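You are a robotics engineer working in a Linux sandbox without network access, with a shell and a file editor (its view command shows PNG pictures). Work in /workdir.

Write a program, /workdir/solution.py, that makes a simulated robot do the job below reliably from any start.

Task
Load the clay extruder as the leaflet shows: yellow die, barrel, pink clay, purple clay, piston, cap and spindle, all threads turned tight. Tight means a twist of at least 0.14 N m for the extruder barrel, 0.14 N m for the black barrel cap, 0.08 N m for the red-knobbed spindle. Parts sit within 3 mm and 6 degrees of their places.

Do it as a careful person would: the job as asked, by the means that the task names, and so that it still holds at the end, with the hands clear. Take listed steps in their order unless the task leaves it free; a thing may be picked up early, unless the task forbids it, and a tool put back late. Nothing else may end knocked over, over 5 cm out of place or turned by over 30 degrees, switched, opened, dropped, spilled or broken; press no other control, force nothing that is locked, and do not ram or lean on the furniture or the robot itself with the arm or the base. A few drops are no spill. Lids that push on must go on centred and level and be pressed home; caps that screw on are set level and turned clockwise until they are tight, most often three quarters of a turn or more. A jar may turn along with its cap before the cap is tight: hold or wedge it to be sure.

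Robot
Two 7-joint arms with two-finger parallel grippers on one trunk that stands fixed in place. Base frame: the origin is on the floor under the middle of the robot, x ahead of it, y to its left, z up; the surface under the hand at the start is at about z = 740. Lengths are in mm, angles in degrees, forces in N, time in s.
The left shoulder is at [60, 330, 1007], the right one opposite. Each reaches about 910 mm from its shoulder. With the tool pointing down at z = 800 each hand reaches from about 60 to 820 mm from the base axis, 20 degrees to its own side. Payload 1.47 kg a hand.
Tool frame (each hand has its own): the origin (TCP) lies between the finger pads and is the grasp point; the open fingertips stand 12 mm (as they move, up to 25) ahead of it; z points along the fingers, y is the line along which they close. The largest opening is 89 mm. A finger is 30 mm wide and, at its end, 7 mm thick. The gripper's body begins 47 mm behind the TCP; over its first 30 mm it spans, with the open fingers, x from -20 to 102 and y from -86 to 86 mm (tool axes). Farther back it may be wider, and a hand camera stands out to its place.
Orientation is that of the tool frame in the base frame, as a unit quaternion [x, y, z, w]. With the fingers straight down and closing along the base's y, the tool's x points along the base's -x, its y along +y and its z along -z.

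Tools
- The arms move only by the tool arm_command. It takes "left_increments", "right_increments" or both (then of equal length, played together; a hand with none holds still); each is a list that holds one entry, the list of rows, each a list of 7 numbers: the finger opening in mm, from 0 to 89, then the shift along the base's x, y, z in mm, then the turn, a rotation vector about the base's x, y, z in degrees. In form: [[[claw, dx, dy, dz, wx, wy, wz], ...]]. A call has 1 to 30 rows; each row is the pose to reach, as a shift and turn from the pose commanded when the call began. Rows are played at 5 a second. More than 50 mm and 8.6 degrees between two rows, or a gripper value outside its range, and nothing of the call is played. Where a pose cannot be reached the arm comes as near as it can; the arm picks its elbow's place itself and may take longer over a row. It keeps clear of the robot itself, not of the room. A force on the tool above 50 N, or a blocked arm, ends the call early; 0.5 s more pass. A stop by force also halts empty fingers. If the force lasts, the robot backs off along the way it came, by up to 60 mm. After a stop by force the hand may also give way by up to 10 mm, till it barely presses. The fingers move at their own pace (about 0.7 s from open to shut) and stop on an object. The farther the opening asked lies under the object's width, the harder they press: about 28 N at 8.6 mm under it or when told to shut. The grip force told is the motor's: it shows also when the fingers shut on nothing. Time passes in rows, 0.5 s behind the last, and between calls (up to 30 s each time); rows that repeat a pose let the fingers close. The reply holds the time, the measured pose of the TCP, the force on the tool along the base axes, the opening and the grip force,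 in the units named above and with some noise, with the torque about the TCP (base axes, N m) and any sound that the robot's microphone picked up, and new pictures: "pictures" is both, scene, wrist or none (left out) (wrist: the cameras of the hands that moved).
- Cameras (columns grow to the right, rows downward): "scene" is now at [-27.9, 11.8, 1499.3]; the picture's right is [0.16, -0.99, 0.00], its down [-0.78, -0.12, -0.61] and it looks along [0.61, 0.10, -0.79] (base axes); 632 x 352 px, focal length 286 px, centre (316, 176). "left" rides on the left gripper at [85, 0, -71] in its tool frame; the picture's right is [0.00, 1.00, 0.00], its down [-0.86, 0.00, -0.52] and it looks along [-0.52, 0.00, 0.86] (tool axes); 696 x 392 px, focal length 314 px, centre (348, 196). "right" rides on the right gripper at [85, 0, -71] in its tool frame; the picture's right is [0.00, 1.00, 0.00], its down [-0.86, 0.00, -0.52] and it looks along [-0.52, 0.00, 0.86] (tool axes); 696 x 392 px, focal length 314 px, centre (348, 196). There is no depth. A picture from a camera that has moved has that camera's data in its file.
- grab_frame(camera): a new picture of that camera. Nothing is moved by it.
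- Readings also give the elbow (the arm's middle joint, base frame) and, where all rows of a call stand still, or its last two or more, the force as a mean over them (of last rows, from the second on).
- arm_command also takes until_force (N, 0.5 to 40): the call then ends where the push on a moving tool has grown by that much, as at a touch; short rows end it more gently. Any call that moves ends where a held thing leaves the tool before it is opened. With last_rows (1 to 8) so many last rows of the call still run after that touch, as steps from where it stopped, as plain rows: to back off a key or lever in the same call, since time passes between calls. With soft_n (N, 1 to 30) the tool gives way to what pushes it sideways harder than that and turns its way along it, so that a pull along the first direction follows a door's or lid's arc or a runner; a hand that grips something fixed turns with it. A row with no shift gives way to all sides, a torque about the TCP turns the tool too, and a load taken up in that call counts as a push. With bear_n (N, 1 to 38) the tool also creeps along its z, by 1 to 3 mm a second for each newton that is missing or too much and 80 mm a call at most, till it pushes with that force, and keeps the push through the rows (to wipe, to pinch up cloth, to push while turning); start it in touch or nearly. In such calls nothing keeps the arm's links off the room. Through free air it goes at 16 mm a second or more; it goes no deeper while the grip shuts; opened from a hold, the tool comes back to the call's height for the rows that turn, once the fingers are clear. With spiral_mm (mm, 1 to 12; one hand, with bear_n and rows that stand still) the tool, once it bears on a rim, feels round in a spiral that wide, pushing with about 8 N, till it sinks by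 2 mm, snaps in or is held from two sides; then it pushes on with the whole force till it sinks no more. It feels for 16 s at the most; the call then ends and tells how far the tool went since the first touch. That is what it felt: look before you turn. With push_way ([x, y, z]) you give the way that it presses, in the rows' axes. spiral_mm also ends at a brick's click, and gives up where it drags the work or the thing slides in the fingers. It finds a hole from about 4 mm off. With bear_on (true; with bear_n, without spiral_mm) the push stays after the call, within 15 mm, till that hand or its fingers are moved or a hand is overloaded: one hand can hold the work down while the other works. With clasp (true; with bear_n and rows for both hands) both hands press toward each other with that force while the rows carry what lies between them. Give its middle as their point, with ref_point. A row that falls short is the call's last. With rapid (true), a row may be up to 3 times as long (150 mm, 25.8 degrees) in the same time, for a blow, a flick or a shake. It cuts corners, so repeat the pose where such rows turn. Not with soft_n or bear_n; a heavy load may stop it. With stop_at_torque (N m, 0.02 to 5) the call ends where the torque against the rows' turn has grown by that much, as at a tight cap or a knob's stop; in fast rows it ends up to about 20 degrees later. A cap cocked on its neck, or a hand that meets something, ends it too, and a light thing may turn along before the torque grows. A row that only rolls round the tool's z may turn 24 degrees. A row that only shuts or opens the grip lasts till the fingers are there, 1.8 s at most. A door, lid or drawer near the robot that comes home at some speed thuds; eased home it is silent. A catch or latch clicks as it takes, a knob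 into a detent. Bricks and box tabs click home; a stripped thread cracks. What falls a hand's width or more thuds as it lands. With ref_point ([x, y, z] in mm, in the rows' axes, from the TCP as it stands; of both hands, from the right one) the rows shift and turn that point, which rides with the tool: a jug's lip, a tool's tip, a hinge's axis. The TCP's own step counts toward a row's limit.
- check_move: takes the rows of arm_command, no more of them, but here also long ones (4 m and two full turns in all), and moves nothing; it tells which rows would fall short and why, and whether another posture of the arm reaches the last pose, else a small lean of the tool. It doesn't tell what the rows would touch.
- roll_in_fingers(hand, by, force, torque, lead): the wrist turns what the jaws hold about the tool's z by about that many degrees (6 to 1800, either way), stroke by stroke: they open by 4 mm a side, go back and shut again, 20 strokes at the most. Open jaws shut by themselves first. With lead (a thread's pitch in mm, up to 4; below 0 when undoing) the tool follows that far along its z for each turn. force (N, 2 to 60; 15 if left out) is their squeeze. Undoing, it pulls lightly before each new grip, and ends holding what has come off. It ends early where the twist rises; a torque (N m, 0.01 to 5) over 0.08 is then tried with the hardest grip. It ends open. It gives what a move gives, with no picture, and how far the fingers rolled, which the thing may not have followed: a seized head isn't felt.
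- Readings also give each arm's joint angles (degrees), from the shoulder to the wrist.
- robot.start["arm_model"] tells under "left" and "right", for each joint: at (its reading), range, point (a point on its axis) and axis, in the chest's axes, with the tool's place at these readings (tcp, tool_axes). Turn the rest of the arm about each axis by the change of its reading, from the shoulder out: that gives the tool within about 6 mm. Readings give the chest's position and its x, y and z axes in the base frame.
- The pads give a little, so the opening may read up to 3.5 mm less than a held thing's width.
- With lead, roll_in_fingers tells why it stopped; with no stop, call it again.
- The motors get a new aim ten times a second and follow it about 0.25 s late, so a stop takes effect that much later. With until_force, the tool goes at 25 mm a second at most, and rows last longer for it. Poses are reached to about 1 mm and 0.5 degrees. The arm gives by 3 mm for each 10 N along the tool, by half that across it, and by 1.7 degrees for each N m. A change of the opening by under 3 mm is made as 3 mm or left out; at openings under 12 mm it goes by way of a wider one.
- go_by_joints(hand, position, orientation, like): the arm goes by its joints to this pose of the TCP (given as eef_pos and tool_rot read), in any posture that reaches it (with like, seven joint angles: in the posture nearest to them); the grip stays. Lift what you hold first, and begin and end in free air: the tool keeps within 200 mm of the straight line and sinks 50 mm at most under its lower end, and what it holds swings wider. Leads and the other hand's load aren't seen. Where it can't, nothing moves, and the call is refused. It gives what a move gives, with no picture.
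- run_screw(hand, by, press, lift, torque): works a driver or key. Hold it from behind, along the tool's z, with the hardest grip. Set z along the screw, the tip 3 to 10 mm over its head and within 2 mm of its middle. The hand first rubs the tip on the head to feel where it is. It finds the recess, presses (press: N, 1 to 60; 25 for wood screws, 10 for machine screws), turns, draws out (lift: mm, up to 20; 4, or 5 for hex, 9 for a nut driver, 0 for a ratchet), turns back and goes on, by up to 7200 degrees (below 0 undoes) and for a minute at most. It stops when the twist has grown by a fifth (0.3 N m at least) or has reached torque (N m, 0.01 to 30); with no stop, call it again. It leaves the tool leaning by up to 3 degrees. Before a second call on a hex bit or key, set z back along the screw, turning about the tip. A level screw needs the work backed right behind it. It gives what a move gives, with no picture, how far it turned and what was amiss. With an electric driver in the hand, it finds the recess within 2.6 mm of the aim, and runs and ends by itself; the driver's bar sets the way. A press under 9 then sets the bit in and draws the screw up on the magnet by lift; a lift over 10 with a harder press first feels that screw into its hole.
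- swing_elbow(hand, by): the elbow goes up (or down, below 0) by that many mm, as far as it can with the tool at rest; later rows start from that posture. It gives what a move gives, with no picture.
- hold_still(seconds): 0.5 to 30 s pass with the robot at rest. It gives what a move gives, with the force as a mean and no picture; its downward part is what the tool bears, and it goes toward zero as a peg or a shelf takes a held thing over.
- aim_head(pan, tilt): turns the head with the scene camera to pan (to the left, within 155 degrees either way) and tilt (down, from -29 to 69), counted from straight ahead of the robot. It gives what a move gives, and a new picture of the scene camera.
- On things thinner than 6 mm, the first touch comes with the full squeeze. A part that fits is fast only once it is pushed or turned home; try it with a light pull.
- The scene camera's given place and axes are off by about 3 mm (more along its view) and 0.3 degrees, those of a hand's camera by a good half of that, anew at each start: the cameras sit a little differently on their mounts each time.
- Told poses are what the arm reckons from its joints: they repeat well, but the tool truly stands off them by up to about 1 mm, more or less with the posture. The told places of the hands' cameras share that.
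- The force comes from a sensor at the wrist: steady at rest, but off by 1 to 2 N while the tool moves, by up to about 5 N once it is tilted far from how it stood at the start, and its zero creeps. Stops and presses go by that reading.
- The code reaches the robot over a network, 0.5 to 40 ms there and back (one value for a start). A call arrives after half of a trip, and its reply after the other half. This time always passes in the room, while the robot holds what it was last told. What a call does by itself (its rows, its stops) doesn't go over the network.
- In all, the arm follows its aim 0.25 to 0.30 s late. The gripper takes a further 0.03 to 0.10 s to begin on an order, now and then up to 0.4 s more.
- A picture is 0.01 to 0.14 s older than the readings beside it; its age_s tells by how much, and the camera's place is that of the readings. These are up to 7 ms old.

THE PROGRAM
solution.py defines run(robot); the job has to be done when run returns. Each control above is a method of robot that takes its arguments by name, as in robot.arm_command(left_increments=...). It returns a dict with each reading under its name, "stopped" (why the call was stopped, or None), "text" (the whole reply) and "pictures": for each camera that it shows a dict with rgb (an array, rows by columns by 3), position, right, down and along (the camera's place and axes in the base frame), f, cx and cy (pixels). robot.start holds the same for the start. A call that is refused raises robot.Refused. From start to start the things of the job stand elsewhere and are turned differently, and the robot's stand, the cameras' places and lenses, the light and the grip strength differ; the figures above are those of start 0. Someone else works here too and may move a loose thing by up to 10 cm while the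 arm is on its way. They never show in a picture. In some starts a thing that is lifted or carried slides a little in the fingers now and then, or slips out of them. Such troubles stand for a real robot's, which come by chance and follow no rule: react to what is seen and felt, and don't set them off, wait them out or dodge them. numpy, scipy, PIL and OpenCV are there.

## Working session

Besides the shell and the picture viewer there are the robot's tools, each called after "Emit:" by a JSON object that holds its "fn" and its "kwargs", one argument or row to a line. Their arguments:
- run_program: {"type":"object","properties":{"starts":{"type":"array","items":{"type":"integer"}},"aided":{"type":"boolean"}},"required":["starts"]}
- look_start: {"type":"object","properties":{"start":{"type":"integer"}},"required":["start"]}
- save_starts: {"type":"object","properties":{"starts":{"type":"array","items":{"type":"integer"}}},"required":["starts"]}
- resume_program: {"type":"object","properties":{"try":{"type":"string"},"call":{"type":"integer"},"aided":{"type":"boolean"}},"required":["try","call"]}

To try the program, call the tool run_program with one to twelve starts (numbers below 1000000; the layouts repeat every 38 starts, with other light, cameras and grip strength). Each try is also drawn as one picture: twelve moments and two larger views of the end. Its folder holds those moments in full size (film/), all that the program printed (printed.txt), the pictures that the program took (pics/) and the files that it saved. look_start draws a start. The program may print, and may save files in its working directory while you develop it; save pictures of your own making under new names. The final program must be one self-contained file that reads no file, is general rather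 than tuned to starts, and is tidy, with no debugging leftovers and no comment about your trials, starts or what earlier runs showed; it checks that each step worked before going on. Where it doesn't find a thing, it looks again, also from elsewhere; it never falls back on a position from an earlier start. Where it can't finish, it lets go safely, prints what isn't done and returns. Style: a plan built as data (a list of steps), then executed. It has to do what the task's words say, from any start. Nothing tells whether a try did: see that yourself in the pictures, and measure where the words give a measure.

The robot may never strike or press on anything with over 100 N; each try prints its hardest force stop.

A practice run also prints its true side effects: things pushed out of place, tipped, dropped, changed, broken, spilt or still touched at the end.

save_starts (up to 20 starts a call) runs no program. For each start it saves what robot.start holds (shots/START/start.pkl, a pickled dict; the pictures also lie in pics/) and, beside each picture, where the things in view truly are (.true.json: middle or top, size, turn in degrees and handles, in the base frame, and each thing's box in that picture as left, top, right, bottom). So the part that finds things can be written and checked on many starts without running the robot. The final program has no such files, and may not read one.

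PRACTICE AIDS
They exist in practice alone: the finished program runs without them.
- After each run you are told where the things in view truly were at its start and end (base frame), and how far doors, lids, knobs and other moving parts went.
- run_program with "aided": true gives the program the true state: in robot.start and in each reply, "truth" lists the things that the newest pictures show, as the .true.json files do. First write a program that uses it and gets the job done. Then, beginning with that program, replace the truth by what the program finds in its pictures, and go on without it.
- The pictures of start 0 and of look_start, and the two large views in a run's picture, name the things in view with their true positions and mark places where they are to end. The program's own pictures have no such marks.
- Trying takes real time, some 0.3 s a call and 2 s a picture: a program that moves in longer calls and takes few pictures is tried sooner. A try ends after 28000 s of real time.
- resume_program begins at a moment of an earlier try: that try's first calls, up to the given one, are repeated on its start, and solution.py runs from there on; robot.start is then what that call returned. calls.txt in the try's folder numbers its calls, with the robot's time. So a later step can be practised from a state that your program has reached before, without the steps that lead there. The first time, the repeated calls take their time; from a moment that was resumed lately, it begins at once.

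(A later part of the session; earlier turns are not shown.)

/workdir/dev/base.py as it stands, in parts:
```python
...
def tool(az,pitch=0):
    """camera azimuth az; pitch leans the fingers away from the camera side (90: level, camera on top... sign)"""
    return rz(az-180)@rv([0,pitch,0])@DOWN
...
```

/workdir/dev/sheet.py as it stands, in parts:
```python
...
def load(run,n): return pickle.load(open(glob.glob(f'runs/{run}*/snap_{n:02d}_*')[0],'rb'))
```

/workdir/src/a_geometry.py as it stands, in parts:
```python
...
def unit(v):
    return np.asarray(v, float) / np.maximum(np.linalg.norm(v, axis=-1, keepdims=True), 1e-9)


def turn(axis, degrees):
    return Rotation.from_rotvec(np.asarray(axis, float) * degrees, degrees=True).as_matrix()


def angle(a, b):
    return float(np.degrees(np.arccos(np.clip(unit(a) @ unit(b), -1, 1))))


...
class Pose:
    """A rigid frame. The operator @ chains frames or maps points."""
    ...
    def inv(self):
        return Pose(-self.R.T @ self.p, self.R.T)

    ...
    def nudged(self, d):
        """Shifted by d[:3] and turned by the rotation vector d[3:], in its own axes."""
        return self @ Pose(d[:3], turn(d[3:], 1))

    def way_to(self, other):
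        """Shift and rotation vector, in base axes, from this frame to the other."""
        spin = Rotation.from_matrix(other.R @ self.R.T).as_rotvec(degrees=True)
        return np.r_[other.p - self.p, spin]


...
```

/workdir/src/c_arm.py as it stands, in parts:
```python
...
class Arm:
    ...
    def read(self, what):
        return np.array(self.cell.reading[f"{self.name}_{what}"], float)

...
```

View /workdir/v/a.png

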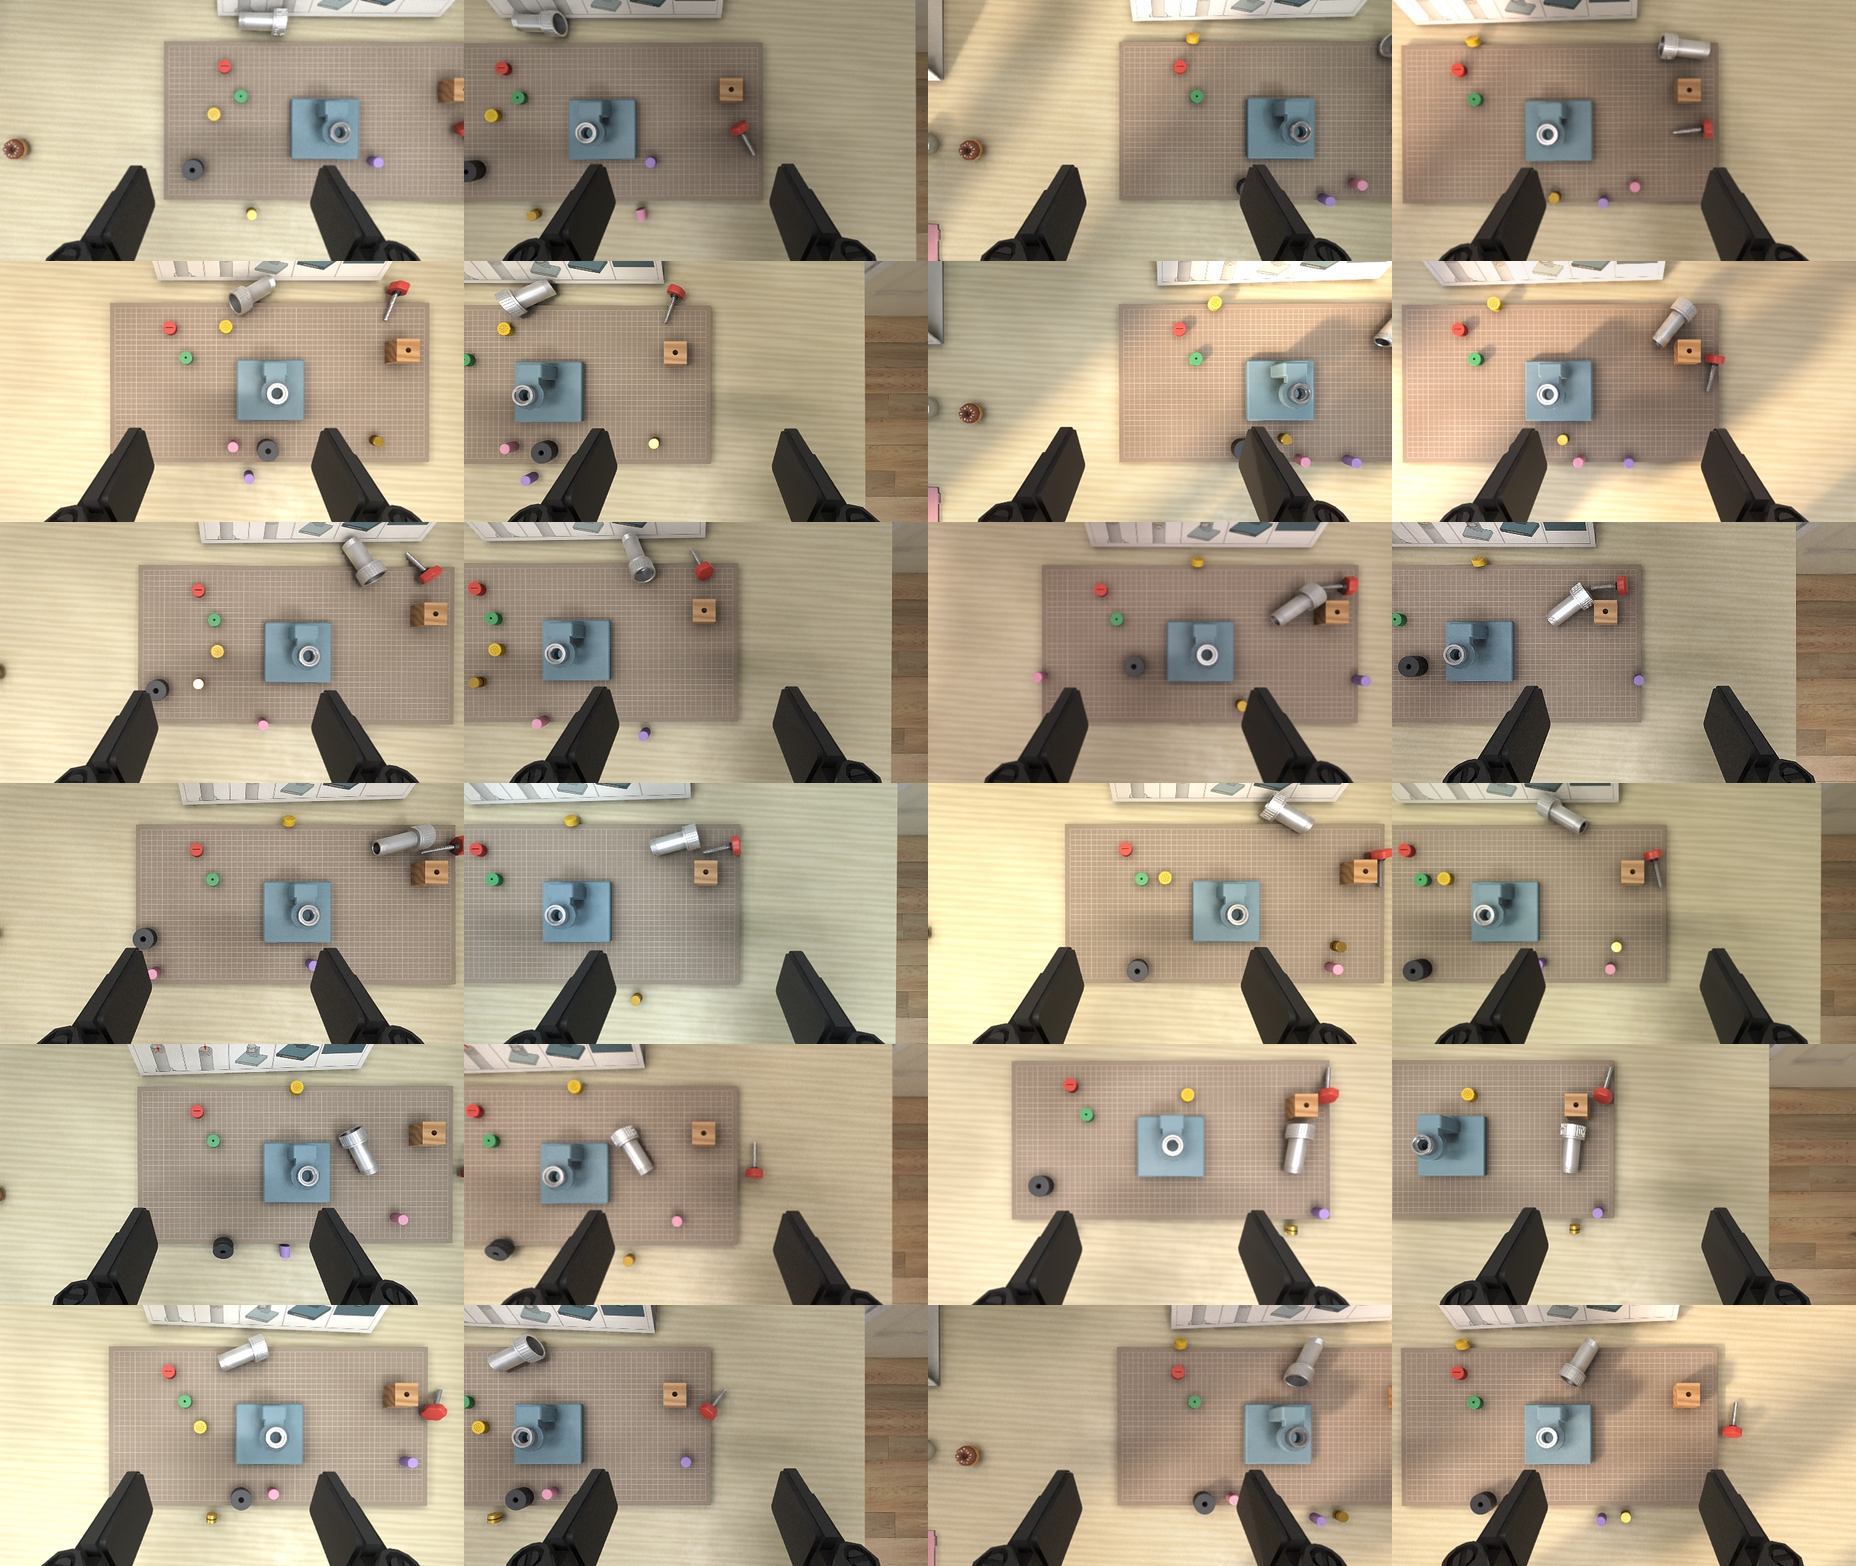

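```bash
cd /workdir
cat > dev/col.py <<'E'
import pickle,glob,numpy as np,cv2,json
from PIL import Image, ImageDraw
np.set_printoptions(precision=2, suppress=True, linewidth=200)
def proj(p,P):
    q=(np.atleast_2d(P)-p['position'])@np.array([p['right'],p['down'],p['along']]).T
    return q[:,:2]/q[:,2:]*p['f']+[p['cx'],p['cy']]
W=1000; img=Image.new('RGB',(W,W),'white'); d=ImageDraw.Draw(img)
def xy(c): return (300+c[0]*400, 330-c[1]*400)
cols={'yellow hair die':'gold','pink clay slug':'hotpink','purple clay slug':'purple','brass piston':'saddlebrown','extruder barrel':'gray','black barrel cap':'black','red-knobbed spindle':'red','extruder stand':'steelblue','green rope die':'green','red ribbon die':'darkred','table':'lime','board':'cyan','block':'orange'}
rng=np.random.default_rng(0); V={k:[] for k in cols}
for r in sorted(glob.glob('runs/00[67]_*')):
    ref={}
    st=r.split('start')[1]
    T={t['name']:np.array(t['centre']) for c in('left','right','scene') for t in json.load(open(f'shots/{st}/pics/000_{c}.true.json'))['things']}
    for f in sorted(glob.glob(r+'/snap*')):
        s=pickle.load(open(f,'rb')); p=s['pic']; im=cv2.GaussianBlur(p['rgb'].astype('f4'),(0,0),1)+4
        def samp(P):
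            uv=proj(p,P).round().astype(int); ok=(uv[:,0]>0)&(uv[:,0]<695)&(uv[:,1]>0)&(uv[:,1]<245); return np.log(im[uv[ok,1],uv[ok,0]])
        B=T['brown work board']*[1,1,0]+[0,0,749]
        b=samp(B+rng.uniform(-1,1,(400,3))*[140,290,0])
        if 'survey' in f: ref[s['hand']]=np.median(b,0); print(st,s['hand'],np.exp(ref[s['hand']]).round(),end='; ')
        for n in cols:
            if n=='board': v=np.median(b,0)[None] if len(b)>30 else b[:0]
            elif n=='table': v=samp(B+[[-200,0,-9],[0,330,-9],[0,-400,-9],[165,250,-9]])
            elif n=='block': v=samp(B+[65,-245,30]+rng.uniform(-1,1,(3,3))*[10,10,0])
            elif n=='extruder stand': v=samp(T[n]+[[-30,45,-24],[-30,-45,-24]])
            elif n in T and n!='red-knobbed spindle' and ('survey' not in f or 'barrel' in n): v=samp(T[n]+rng.uniform(-1,1,(3,3))*(11 if 'cap' in n else 4))
            else: continue
            for x in v-ref[s['hand']]:
                c=(x[0]-x[1],x[2]-x[1]); u=xy(c); d.ellipse([u[0]-1.5,u[1]-1.5,u[0]+1.5,u[1]+1.5],fill=cols[n]); V[n].append((*c,x.mean()))
for k in np.arange(-.5,1.6,.5): d.line([xy((k,-2)),xy((k,1))],fill='lightgray'); d.line([xy((-1,.5-k-.5)),xy((2,.5-k-.5))],fill='lightgray')
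img.crop((100,50,1000,1000)).save('v/a.png'); print()
for n,v in V.items():
    if v: print(n,np.percentile(v,[5,50,95],0).T.tolist().__repr__() if 0 else np.percentile(v,[5,50,95],0).T.ravel())
E
python3 dev/col.py
```

```text
19 left [173. 159. 143.]; 19 right [128. 118. 105.]; 5 left [145. 131. 114.]; 5 right [143. 127. 108.]; 0 left [192. 169. 147.]; 0 right [167. 148. 128.]; 11 left [198. 174. 149.]; 11 right [189. 166. 145.]; 17 left [168. 153. 136.]; 17 right [143. 134. 120.]; 20 left [148. 127. 113.]; 20 right [149. 133. 120.]; 24 left [164. 150. 135.]; 24 right [162. 158. 146.]; 25 left [189. 169. 142.]; 25 right [166. 151. 126.]; 33 left [164. 154. 140.]; 33 right [162. 144. 127.]; 36 left [188. 167. 148.]; 36 right [168. 152. 132.]; 4 left [189. 175. 157.]; 4 right [158. 143. 130.]; 9 left [158. 143. 124.]; 9 right [168. 149. 127.]; 
yellow hair die [-0.01  0.09  0.15 -1.13 -0.91 -0.62 -0.38 -0.11  0.09]
pink clay slug [ 0.15  0.25  0.33  0.23  0.24  0.3  -0.21  0.24  0.42]
purple clay slug [ 0.07  0.09  0.14  0.45  0.47  0.52 -0.34  0.14  0.34]
brass piston [-0.12  0.07  0.16 -0.82 -0.66  0.07 -0.69  0.06  0.52]
extruder barrel [-0.12 -0.09 -0.05  0.08  0.11  0.14  0.04  0.34  0.6 ]
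black barrel cap [-0.13 -0.09 -0.01  0.07  0.14  0.19 -1.26 -0.54 -0.31]
extruder stand [-0.3  -0.27 -0.23  0.17  0.18  0.21 -0.19  0.01  0.2 ]
green rope die [-0.86 -0.68 -0.55 -0.43 -0.29 -0.22 -1.26 -0.2   0.  ]
red ribbon die [ 0.69  0.8   0.99 -0.04  0.02  0.04 -0.85 -0.32 -0.13]
table [-0.07 -0.04 -0.01 -0.07 -0.04 -0.    0.07  0.26  0.46]
board [-0.03  0.01  0.05 -0.02 -0.01  0.02 -0.17 -0.01  0.1 ]
block [ 0.1   0.16  0.24 -0.28 -0.2  -0.1  -0.44 -0.06  0.11]
```

View /workdir/v/a.png

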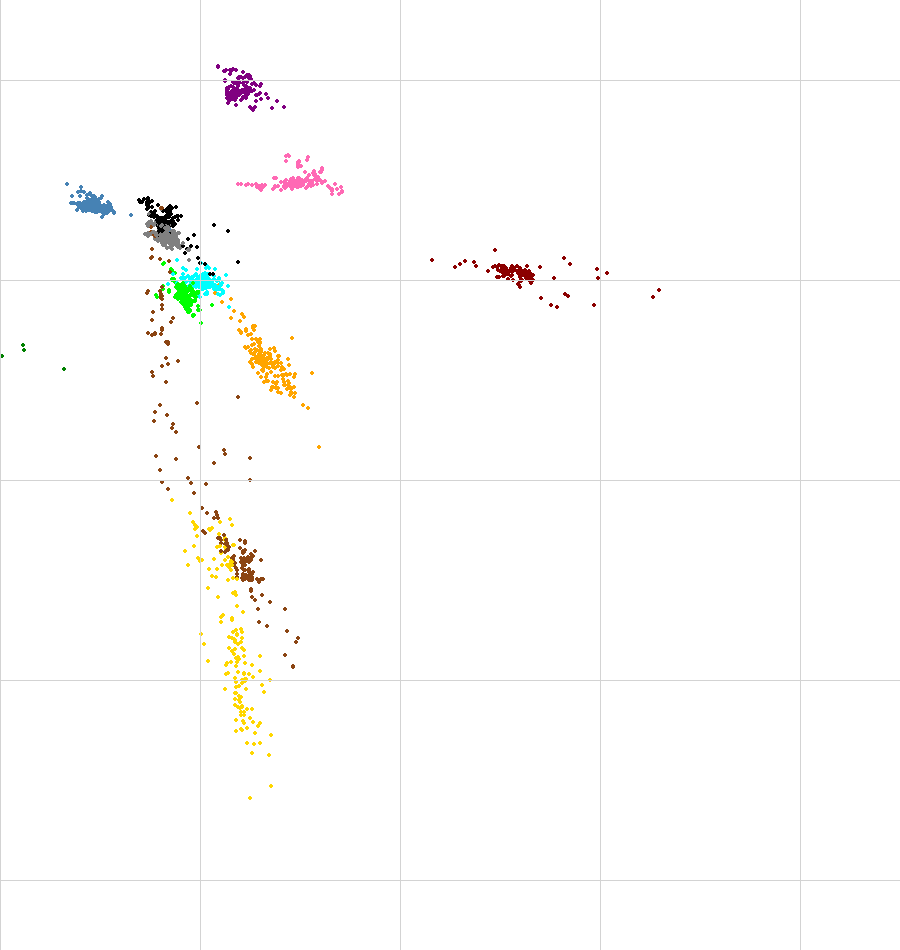

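```bash
cd /workdir; cat > src/b1_models.py <<'E'

# -------------------------------------------------------------------- shapes

def ring(radius, z, sides=36):
    a = np.linspace(0, 2 * np.pi, sides, endpoint=False)
    return np.c_[radius * np.cos(a), radius * np.sin(a), np.full(sides, z)]


class Drum:
    """A round or many-sided piece about the z axis, with eased rims."""

    def __init__(self, colours, radius, low, high, sides=36, ease=0.7):
        self.colours, self.radius, self.low, self.high = colours, radius, low, high
        self.corners = np.vstack([ring(radius - ease, low, sides), ring(radius, low + ease, sides),
                                  ring(radius, high - ease, sides), ring(radius - ease, high, sides)])

    def distance(self, p):
        half = (self.high - self.low) / 2
        return outside(np.stack([np.hypot(p[..., 0], p[..., 1]) - self.radius,
                                 abs(p[..., 2] - self.low - half) - half], -1))


class Box:
    """A block between two opposite corners."""

    def __init__(self, colours, low, high):
        self.colours, self.low, self.high = colours, np.array(low, float), np.array(high, float)
        self.corners = np.stack(np.meshgrid(*zip(low, high)), -1).reshape(-1, 3).astype(float)

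    def distance(self, p):
        return outside(abs(p - (self.low + self.high) / 2) - (self.high - self.low) / 2)

    def skin(self, spacing):
        ticks = [np.linspace(a, b, int(np.ceil((b - a) / spacing)) + 1)
                 for a, b in zip(self.low, self.high)]
        p = np.stack(np.meshgrid(*ticks), -1).reshape(-1, 3)
        return p[self.distance(p) > -1e-6]


def outside(excess):
    """Signed distance to a solid, from how far a point lies beyond each pair of its faces."""
    return np.linalg.norm(np.maximum(excess, 0), axis=-1) + np.minimum(excess.max(-1), 0)


class Thing:
    """A known shape; a loose part has its origin in its middle and z toward its top."""

    def __init__(self, name, *pieces):
        self.name, self.pieces = name, pieces
        self.corners = np.vstack([piece.corners for piece in pieces])
        self.half = self.corners[:, 2].max()
        self.radius = self.corners[:, 0].max()
        self.pose = None

    def distance(self, points):
        local = self.pose.inv() @ points
        return np.min([piece.distance(local) for piece in self.pieces], 0)


def fingertip(opening):
    """How far the fingertips stand ahead of the TCP; the fingers swing on links."""
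    return np.sqrt(55.0 ** 2 - (opening / 2 - 9) ** 2) - 30.0

E
cat > src/b2_vision.py <<'E'

# -------------------------------------------------------------------- vision

CAMERA_MOUNT = Pose([85, 0, -71], turn(Y, -31.13) @ turn(Z, 90))

# Log red/green and log blue/green of each material, counted from those of the work top.
HUES = {
    "top": [(0.02, 0.02), (-0.04, -0.03), (0.05, -0.05), (-0.06, -0.12), (0.08, 0.04)],
    "steel": [(-0.08, 0.11), (-0.11, 0.16)],
    "blue": [(-0.25, 0.19), (-0.4, 0.25)],
    "yellow": [(0.08, -0.6), (0.1, -1.0), (-0.08, -0.42), (0.22, -0.85)],
    "pink": [(0.13, 0.25), (0.28, 0.26), (0.42, 0.28)],
    "purple": [(0.08, 0.44), (0.2, 0.55)],
    "red": [(0.55, 0.04), (0.9, 0.0)],
    "green": [(-0.5, -0.2), (-0.8, -0.3)],
    "wood": [(0.16, -0.19), (0.27, -0.3)],
}
LABELS = [*HUES, "black", "glare", "hand"]


def log_colours(rgb):
    """Log brightness, log red/green and log blue/green."""
    log = np.log(cv2.GaussianBlur(rgb.astype(np.float32), (0, 0), 0.9) + 4)
    return np.dstack([log.mean(2), log[..., 0] - log[..., 1], log[..., 2] - log[..., 1]])


def sample(image, uv, method=cv2.INTER_LINEAR):
    uv = uv.astype(np.float32)
    return cv2.remap(image, uv[..., 0], uv[..., 1], method, borderMode=cv2.BORDER_REPLICATE)


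class View:
    """A picture of a hand camera, with the camera's pose and a material label for each pixel."""

    def __init__(self, picture, tool, mount, opening, cast=None):
        self.rgb = picture["rgb"].astype(np.float32)
        self.tool, self.camera = tool, tool @ mount
        self.f, self.centre = picture["f"], np.array([picture["cx"], picture["cy"]]) - 0.5
        self.size = np.array(self.rgb.shape[1::-1])
        self.hand = self.own_fingers(opening)
        colours = log_colours(self.rgb)
        typical = np.median(colours[~self.hand], 0)
        self.cast = typical[1:] if cast is None else cast
        self.bright = colours[..., 0] - typical[0]
        self.hue = colours[..., 1:] - self.cast
        gaps = [np.min([((self.hue - np.float32(h)) ** 2).sum(2) for h in hues], 0)
                for hues in HUES.values()]
        self.labels = np.argmin(gaps, 0).astype(np.uint8)
        grey = self.has("top", "steel")
        self.labels[self.has("steel") & (self.bright < -0.4) | grey & (self.bright < -0.9)] = (
            LABELS.index("black"))
        self.labels[grey & (self.rgb[..., :2].min(2) > 243)] = LABELS.index("glare")
        self.labels[self.hand] = LABELS.index("hand")

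    def has(self, *colours):
        return np.isin(self.labels, [LABELS.index(colour) for colour in colours])

    def project(self, points):
        q = self.camera.inv() @ points
        return q[..., :2] / np.maximum(q[..., 2:], 5) * self.f + self.centre

    def at_height(self, uv, z):
        ray = np.insert((np.asarray(uv) - self.centre) / self.f, 2, 1, -1) @ self.camera.R.T
        return self.camera.p + ray * (z - self.camera.p[2]) / np.minimum(ray[..., 2:], -0.05)

    def shows(self, points):
        uv = self.project(points)
        within = ((uv > 3) & (uv < self.size - 4)).all(-1)
        u, v = np.clip(uv, 0, self.size - 1).astype(int).T
        return within & ~self.hand[v, u]

    def cover(self, *clouds):
        """Mask of what the convex hulls of these point sets cover."""
        mask = np.zeros(self.rgb.shape[:2], np.uint8)
        for cloud in clouds:
            uv = np.clip(self.project(cloud), -2000, 2000)
            cv2.fillConvexPoly(mask, cv2.convexHull(np.int32(uv * 8)), 1, shift=3)
        return mask > 0

    def own_fingers(self, opening):
        tip, y = fingertip(opening), opening / 2
        boxes = [Box((), (-17, y - 0.3, tip - 60), (17, y + 10, tip)),
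                 Box((), (-18, y + 1, tip - 70), (19, y + 30, tip - 34))]
        return self.cover(*[self.tool @ (box.corners * [1, side, 1])
                            for box in boxes for side in (1, -1)])

    def outline(self, pieces, pose):
        """Points on the visible outline of a shape: places, picture normals, and the piece of each."""
        clouds = [pose @ piece.corners for piece in pieces]
        flats = [self.project(cloud).astype(np.float32) for cloud in clouds]
        hulls = [cv2.convexHull(flat, returnPoints=False)[:, 0] for flat in flats]
        sides = [np.roll(flat[hull], -1, 0) - flat[hull] for flat, hull in zip(flats, hulls)]
        normals = [unit(side[:, ::-1] * [1, -1]) for side in sides]
        for k, piece in enumerate(pieces):
            hull = np.r_[hulls[k], hulls[k][0]]
            run = np.r_[0, np.cumsum(np.linalg.norm(sides[k], axis=1))]
            at = np.arange(0, run[-1], max(2.0, run[-1] / 160))
            points = np.transpose([np.interp(at, run, c) for c in clouds[k][hull].T])
            normal = normals[k][np.searchsorted(run, at, "right") - 1]
            free, uv = self.shows(points), self.project(points)
            for j in set(range(len(pieces))) - {k}:
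                free &= ((uv[:, None] - flats[j][hulls[j]]) * normals[j]).sum(2).max(1) > 1.5
            if free.any():
                yield points[free], normal[free], piece

    def edges(self, points, normals, colours, reach):
        """For outline points: how many pixels off the true edge is along the normal, and how clear."""
        t = np.arange(-reach - 3, reach + 3.1, 0.5)
        uv = self.project(points)[:, None] + normals[:, None] * t[:, None]
        along = normals[:, None, ::-1] * [0.8, -0.8]
        line = sum(sample(self.rgb, uv + k * along) for k in (-1, 0, 1))
        line = line @ np.transpose([[0.33, 0.33, 0.33], [1.5, -1.5, 0], [0, -1.5, 1.5]])
        line /= line[..., 0].mean(1)[:, None, None] + 30
        step = np.linalg.norm(ndimage.gaussian_filter1d(line, 2.2, 1, order=1, mode="nearest"), axis=2)
        clarity = step / (step + 0.04)
        labels = sample(self.labels, uv, cv2.INTER_NEAREST)
        merit = clarity - 0.3 * (t / (reach + 1)) ** 2
        if colours:
            vote = np.array([1.0 if name in colours else 0.0 if name in ("glare", "hand", "black")
                             else -1.0 for name in LABELS])
            merit = merit + np.cumsum(vote[labels], 1) * 0.06
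        peak = (step >= np.roll(step, 1, 1)) & (step >= np.roll(step, -1, 1))
        merit = np.where(abs(t) > reach, -9, merit + 0.15 * peak)
        rows, k = np.arange(len(points)), merit.argmax(1)
        a, b, c = (step[rows, k + j] for j in (-1, 0, 1))
        fine = np.clip((a - c) / np.minimum(2 * (a - 2 * b + c), -1e-9), -0.5, 0.5)
        clear = labels[rows, k] != LABELS.index("hand")
        return t[k] + 0.5 * fine, clarity[rows, k] * clear * np.where(peak[rows, k], 1, 0.5)

    def slopes(self, points, normals, pose):
        """Pixels that outline points move along their normals per mm and per degree of a nudge."""
        q = self.camera.inv() @ points
        push = np.c_[normals, -(normals * q[:, :2]).sum(1) / q[:, 2]] * self.f / q[:, 2:]
        push = push @ self.camera.R.T @ pose.R
        return np.c_[push, np.radians(np.cross(pose.inv() @ points, push))]


def fit(pieces, pose, views, freedom, reaches=(8, 6, 4, 3, 2, 2, 2), anchor=None):
    """Fit a shape's outline to the pictures. Returns its pose and a quality from 0 to 1.

    freedom is how far it may stray from the anchor: mm along and degrees about its own axes.
    """
    anchor, stiff, quality = anchor or pose, 1 / np.maximum(freedom, 1e-3) ** 2, 0.0
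    for reach in reaches:
        found = [(view.slopes(points, normals, pose), *view.edges(points, normals, piece.colours, reach))
                 for view in views for points, normals, piece in view.outline(pieces, pose)]
        if not found:
            return pose, 0.0
        slope, off, clarity = map(np.concatenate, zip(*found))
        back = (pose.way_to(anchor).reshape(2, 3) @ pose.R).ravel()
        step = np.zeros(6)
        for scale in (reach, reach / 2, reach / 3):
            weight = clarity / (1 + ((off - slope @ step) / scale) ** 2) ** 2
            step = np.linalg.solve(slope.T * weight @ slope + np.diag(stiff),
                                   slope.T * weight @ off + stiff * back)
        pose = pose.nudged(step)
        quality = np.mean(np.minimum(clarity / 0.5, 1) * np.exp(-(off - slope @ step) ** 2 / 1.5))
    return pose, float(quality)


def finger_edges(opening):
    """Points on the outline of the open fingers in the tool frame, and which way is out."""
    y = opening / 2
    lines = [((15, y + 2.5, 10.23), (15, y + 5.5, 10.23), (0, 0, 1)),
             ((11, y + 0.56, 11.28), (-11, y + 0.56, 11.17), (0, -1, 0)),
             ((-15.67, y + 0.56, 7), (-15.67, y + 0.56, -17), (0, -1, 0)),
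             ((15, y + 7.64, 9), (15, y + 7.64, -2), (0, 1, 0))]
    for side in (1, -1):
        for a, b, out in np.array(lines) * [1, side, 1]:
            yield np.linspace(a, b, 8), out


def calibrate(picture, opening):
    """The camera's true place on the hand, from where the open fingers appear."""
    view = View(picture, Pose(), CAMERA_MOUNT, opening)
    grey, nudge = view.rgb.mean(2), np.zeros(6)
    for reach, ceiling in ((13, 110), (6, 255), (3, 255), (3, 255)):
        seen, t = [], np.arange(-reach, reach + 0.1, 0.1)
        for points, out in finger_edges(opening):
            uv = view.project(points)
            normal = unit((uv[-1] - uv[0])[::-1] * [1, -1])
            normal *= np.sign(normal @ (view.project(points[0] + out) - uv[0]))
            line = sample(np.minimum(grey, ceiling), uv[:, None] + np.outer(t, normal))
            off = t[ndimage.gaussian_filter1d(line, 7, 1, order=1, mode="nearest").argmax(1)]
            seen.append((points, normal, uv @ normal + off))

        def misfit(d):
            view.camera = CAMERA_MOUNT.nudged(d)
            gaps = [view.project(points) @ normal - edge for points, normal, edge in seen]
            return np.r_[np.ravel(gaps) / 0.3, d / [1.3, 1.3, 2, 0.12, 0.12, 0.12]]

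        nudge = least_squares(misfit, nudge, loss="soft_l1").x
    return CAMERA_MOUNT.nudged(nudge), np.median(abs(misfit(nudge))) * 0.3

E
cat > dev/lib.py <<'E'
import pickle,glob,json,time
from PIL import Image, ImageDraw
for f in sorted(glob.glob('/workdir/src/*.py')): exec(compile(open(f).read(),f,'exec'))
np.set_printoptions(precision=2, suppress=True, linewidth=200)
PAL=np.array([[120,110,100],[200,220,255],[0,100,200],[255,230,0],[255,130,200],[150,60,255],[255,0,0],[0,200,0],[200,110,30],[0,0,0],[255,255,255],[40,60,40]],np.uint8)
def sheet(ims,out,cols):
    w=max(i.width for i in ims); h=max(i.height for i in ims)
    M=Image.new('RGB',(w*cols,h*((len(ims)+cols-1)//cols)))
    for k,i in enumerate(ims): M.paste(i,((k%cols)*w,(k//cols)*h))
    M.save(out)
def truth(st):
    return {t['name']:t for c in('left','right','scene') for t in json.load(open(f'/workdir/shots/{int(st)%38}/pics/000_{c}.true.json'))['things']}
def load_run(r):
    V={}; mount={}; cast={}
    for f in sorted(glob.glob(r+'/snap*')):
        s=pickle.load(open(f,'rb')); h=s['hand']; tag=f.split('_')[-1][:-4]
        if h not in mount: mount[h],e=calibrate(s['pic'],88.8)
        v=View(s['pic'],Pose(*s['pose']),mount[h],s['width'],cast.get(h)); cast[h]=v.cast; v.s=s
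        V.setdefault(tag,[]).append(v)
    return V
def draw(v,items,centre=None,half=60,sc=3,labels=False,text=''):
    c=v.project(np.array(centre if centre is not None else items[0][1].p)).round().astype(int)
    im=Image.fromarray(PAL[v.labels] if labels else v.rgb.astype('uint8')).crop((c[0]-half,c[1]-half,c[0]+half,c[1]+half)).resize((int(2*half*sc),)*2,Image.BICUBIC)
    d=ImageDraw.Draw(im)
    for pieces,pose in items:
        for pts,n,_ in v.outline(pieces,pose):
            for u in (v.project(pts)-c+half+.5)*sc: d.rectangle([u[0]-.5,u[1]-.5,u[0]+.4,u[1]+.4],fill=(0,255,0))
    d.text((2,2),text,fill=(255,255,0))
    return im
E
cat > dev/t.py <<'E'
exec(open('dev/lib.py').read())
ims=[]
for r in sorted(glob.glob('runs/00[67]_*')):
    V=load_run(r); st=r.split('start')[1]
    S=pickle.load(open(f'shots/{st}/start.pkl','rb'))
    for h in('left','right'):
        ms=[calibrate(S['pictures'][h],88.8)]+[calibrate(v.s['pic'],88.8) for k in V for v in V[k] if v.s['hand']==h][:4]
        P=np.array([m.p for m,e in ms]); 
        D=np.array([v.tool.inv()@v.s['pic']['position'] for k in V for v in V[k] if v.s['hand']==h])
        if st in('19','5','11','20'): print(st,h,P.mean(0),P.std(0),max(e for m,e in ms).round(2),'told cam in tool',D.mean(0),D.std(0))
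    if st in ('5','11','20','36'):
        for v in V['survey']+V['barrel'][:1]: ims.append(Image.fromarray(PAL[v.labels]).resize((522,294),Image.NEAREST))
sheet(ims,'v/a.png',3)
E
python3 dev/t.py
```

```text
19 left [ 84.97  -0.31 -71.66] [0.02 0.03 0.02] 0.12 told cam in tool [ 84.7    0.07 -71.12] [0.15 0.21 0.16]
19 right [ 84.85   2.1  -72.51] [0.03 0.09 0.04] 0.1 told cam in tool [ 85.19   0.17 -71.28] [0.18 0.12 0.21]
5 left [ 85.5   -1.83 -72.66] [0.01 0.06 0.04] 0.11 told cam in tool [ 85.44  -0.47 -70.75] [0.21 0.18 0.15]
5 right [ 86.03   0.26 -71.33] [0.07 0.07 0.1 ] 0.14 told cam in tool [ 85.39  -0.3  -71.21] [0.11 0.11 0.15]
11 left [ 85.78  -1.04 -72.23] [0.03 0.06 0.02] 0.12 told cam in tool [ 84.93  -0.4  -71.07] [0.16 0.13 0.11]
11 right [ 86.49   0.07 -71.68] [0.02 0.05 0.02] 0.1 told cam in tool [ 85.17  -0.06 -71.27] [0.16 0.15 0.18]
20 left [ 85.97  -2.67 -72.81] [0.09 0.18 0.09] 0.2 told cam in tool [ 85.66  -0.54 -70.53] [0.2  0.23 0.19]
20 right [ 85.15  -1.7  -72.76] [0.03 0.04 0.01] 0.11 told cam in tool [ 85.52  -0.18 -71.2 ] [0.18 0.17 0.09]
```

View /workdir/v/a.png

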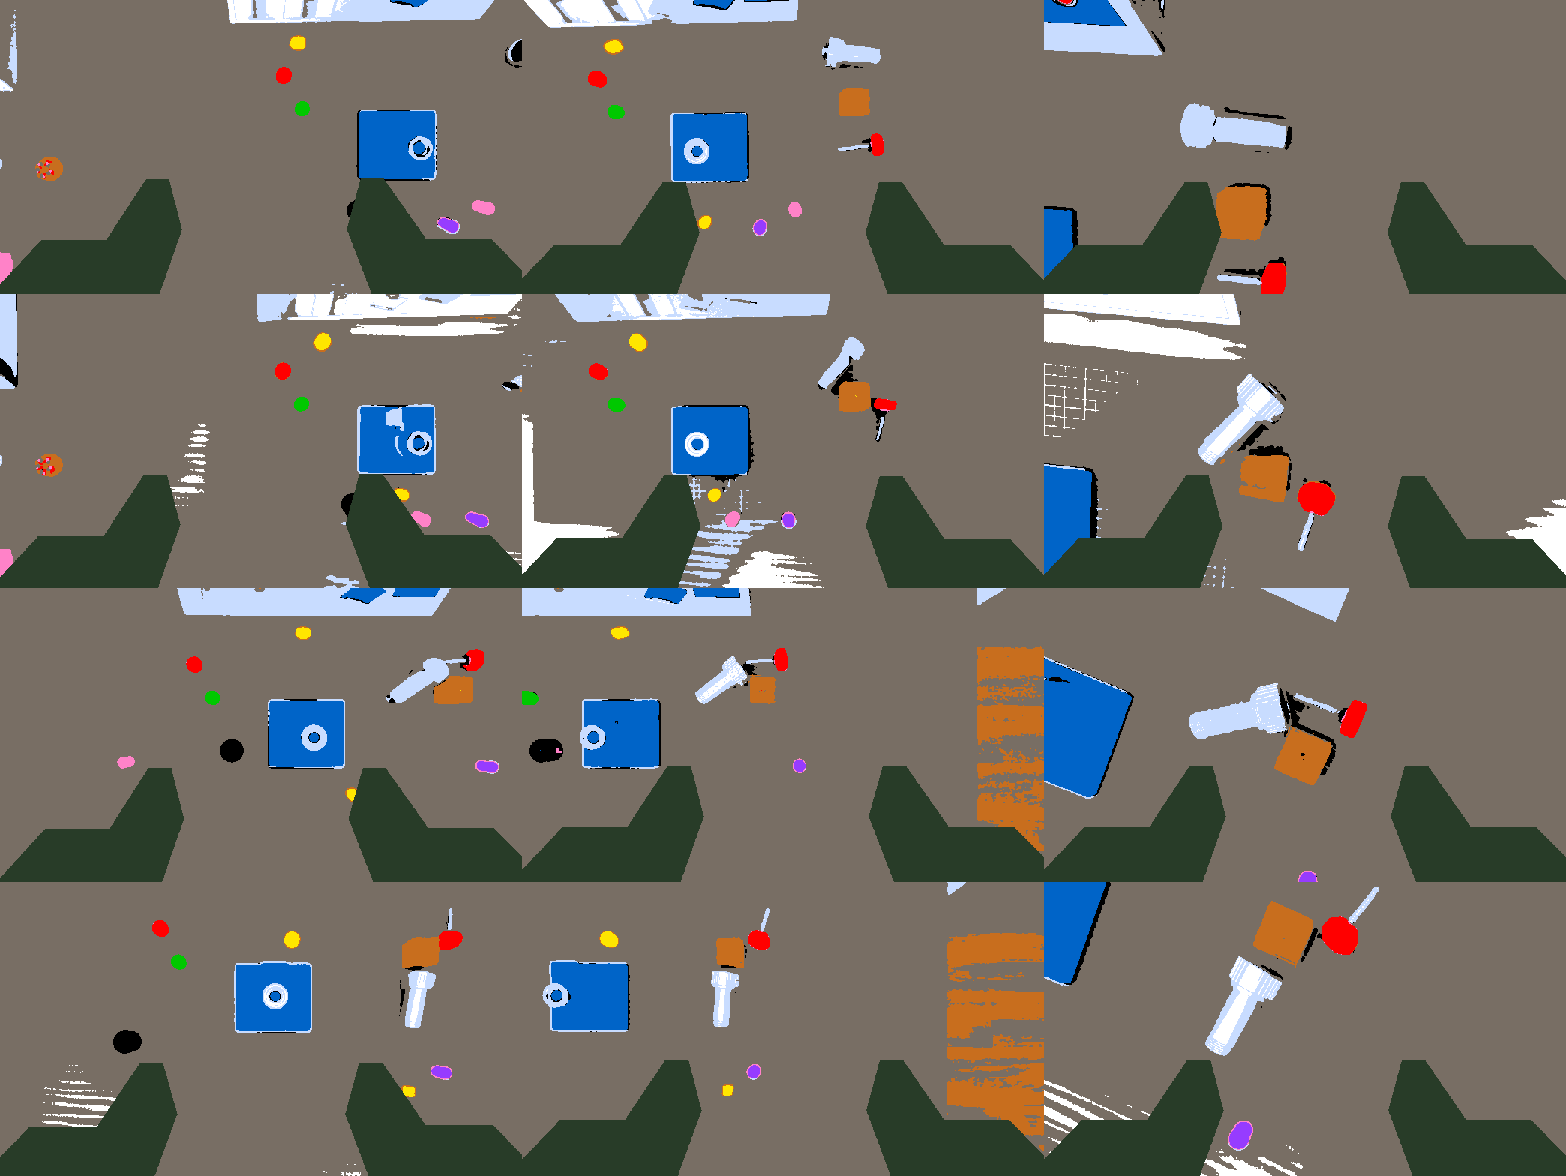

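```bash
cd /workdir
cat > dev/dims.py <<'E'
exec(open('dev/lib.py').read())
import sys
M={'barrel':('extruder barrel',lambda g:[Drum(('steel',),g[0],-g[4],g[1]),Drum(('steel',),g[2],g[1],g[3]),Drum(('steel',),g[5],g[3],g[4])],[21,-22,19,-18,42,14]),
 'spindle':('red-knobbed spindle',lambda g:[Drum(('red',),g[0],g[1],g[2],6,1.5),Drum(('steel',),g[3],-g[2],g[1])],[17,20,34,4]),
 'die':('yellow hair die',lambda g:[Drum(('yellow',),g[0],-g[1],g[1])],[12,5.5]),
 'pink':('pink clay slug',lambda g:[Drum(('pink',),g[0],-g[1],g[1],ease=1.2)],[9.5,11]),
 'piston':('brass piston',lambda g:[Drum(('yellow',),g[0],-g[1],g[1])],[10,8]),
 'cap':('black barrel cap',lambda g:[Drum(('black',),g[0],-g[1],g[1])],[19,9.5])}
R={r.split('start')[1]:load_run(r) for r in sorted(glob.glob('runs/00[67]_*'))}
ims=[]
for tag,(name,mk,g) in M.items():
    g=np.array(g,float); P={}
    for st,V in R.items():
        t=truth(st)[name]; vs=V[tag]
        hyp=[Pose(t['centre'],turn(Z,a)@turn(Y,t['tilt'])@turn(Z,30)) for a in (range(0,360,30) if t['tilt'] else [0])]
        P[st]=max((fit(mk(g),h,vs,[5,5,5,20,20,20 if tag=='spindle' else 0]) for h in hyp),key=lambda x:x[1])[0]
    for it in range(3):
        def cost(g):
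            c=0;n=0
            for st,V in R.items():
                for v in V[tag]:
                    for pts,nr,pc in v.outline(mk(g),P[st]):
                        off,cl=v.edges(pts,nr,pc.colours,2); c+=(cl*np.exp(-off**2/1.)).sum(); n+=cl.sum()
            return c/n
        for k in range(len(g)):
            ds=np.array([-.8,-.4,-.2,0,.2,.4,.8]); g[k]+=ds[np.argmax([cost(g+np.eye(len(g))[k]*d) for d in ds])]
        Q={}
        for st,V in R.items(): P[st],Q[st]=fit(mk(g),P[st],V[tag],[5,5,5,20,20,20 if tag=='spindle' else 0],(3,2,2))
    E=np.array([P[st].p-truth(st)[name]['centre'] for st in R]); A=np.array([angle(P[st].z,Z)-truth(st)[name]['tilt'] for st in R])
    print(tag,g,'err mean',E.mean(0),'std',E.std(0),'\n tilt',A.round(),'q',np.array(list(Q.values())))
    for st in ['19','11','20','36','9']: ims.append(draw(R[st][tag][0],[(mk(g),P[st])],half=75 if tag in('barrel','spindle') else 37.5.__floor__(),sc=2 if tag in('barrel','spindle') else 4))
sheet(ims[:20]+ims[20:],'v/a.png',5)
E
time python3 dev/dims.py
```

```text
barrel [ 21.4 -22.4  20.4 -17.8  42.   14.4] err mean [ 0.07 -0.07  0.16] std [0.46 0.6  0.42] 
 tilt [ 1.  0. -1.  0. -0. -0.  0. -0.  1. -0.  0.  0.] q [0.62 0.83 0.76 0.85 0.8  0.86 0.87 0.78 0.73 0.69 0.81 0.83]
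spindle [17.  20.  34.   3.4] err mean [-0.57 -0.3   0.28] std [0.57 0.71 1.58] 
 tilt [-2. -1. -1. -0.  0. -1. -1. -0. -0. -1. -0. -1.] q [0.73 0.67 0.63 0.77 0.85 0.7  0.66 0.63 0.65 0.73 0.67 0.6 ]
die [11.8  5.7] err mean [-0.46 -0.09  1.25] std [0.36 0.67 1.11] 
 tilt [13.  0.  9.  3.  7.  1.  2. 11.  7. 11.  9.  2.] q [0.8  0.97 0.79 0.91 0.82 0.96 0.95 0.79 0.81 0.78 0.8  0.85]Traceback (most recent call last):
  File "/workdir/dev/dims.py", line 14, in <module>
    t=truth(st)[name]; vs=V[tag]
                          ~^^^^^
KeyError: 'pink'

real	1m2.772s
user	1m0.235s
sys	0m2.319s
```

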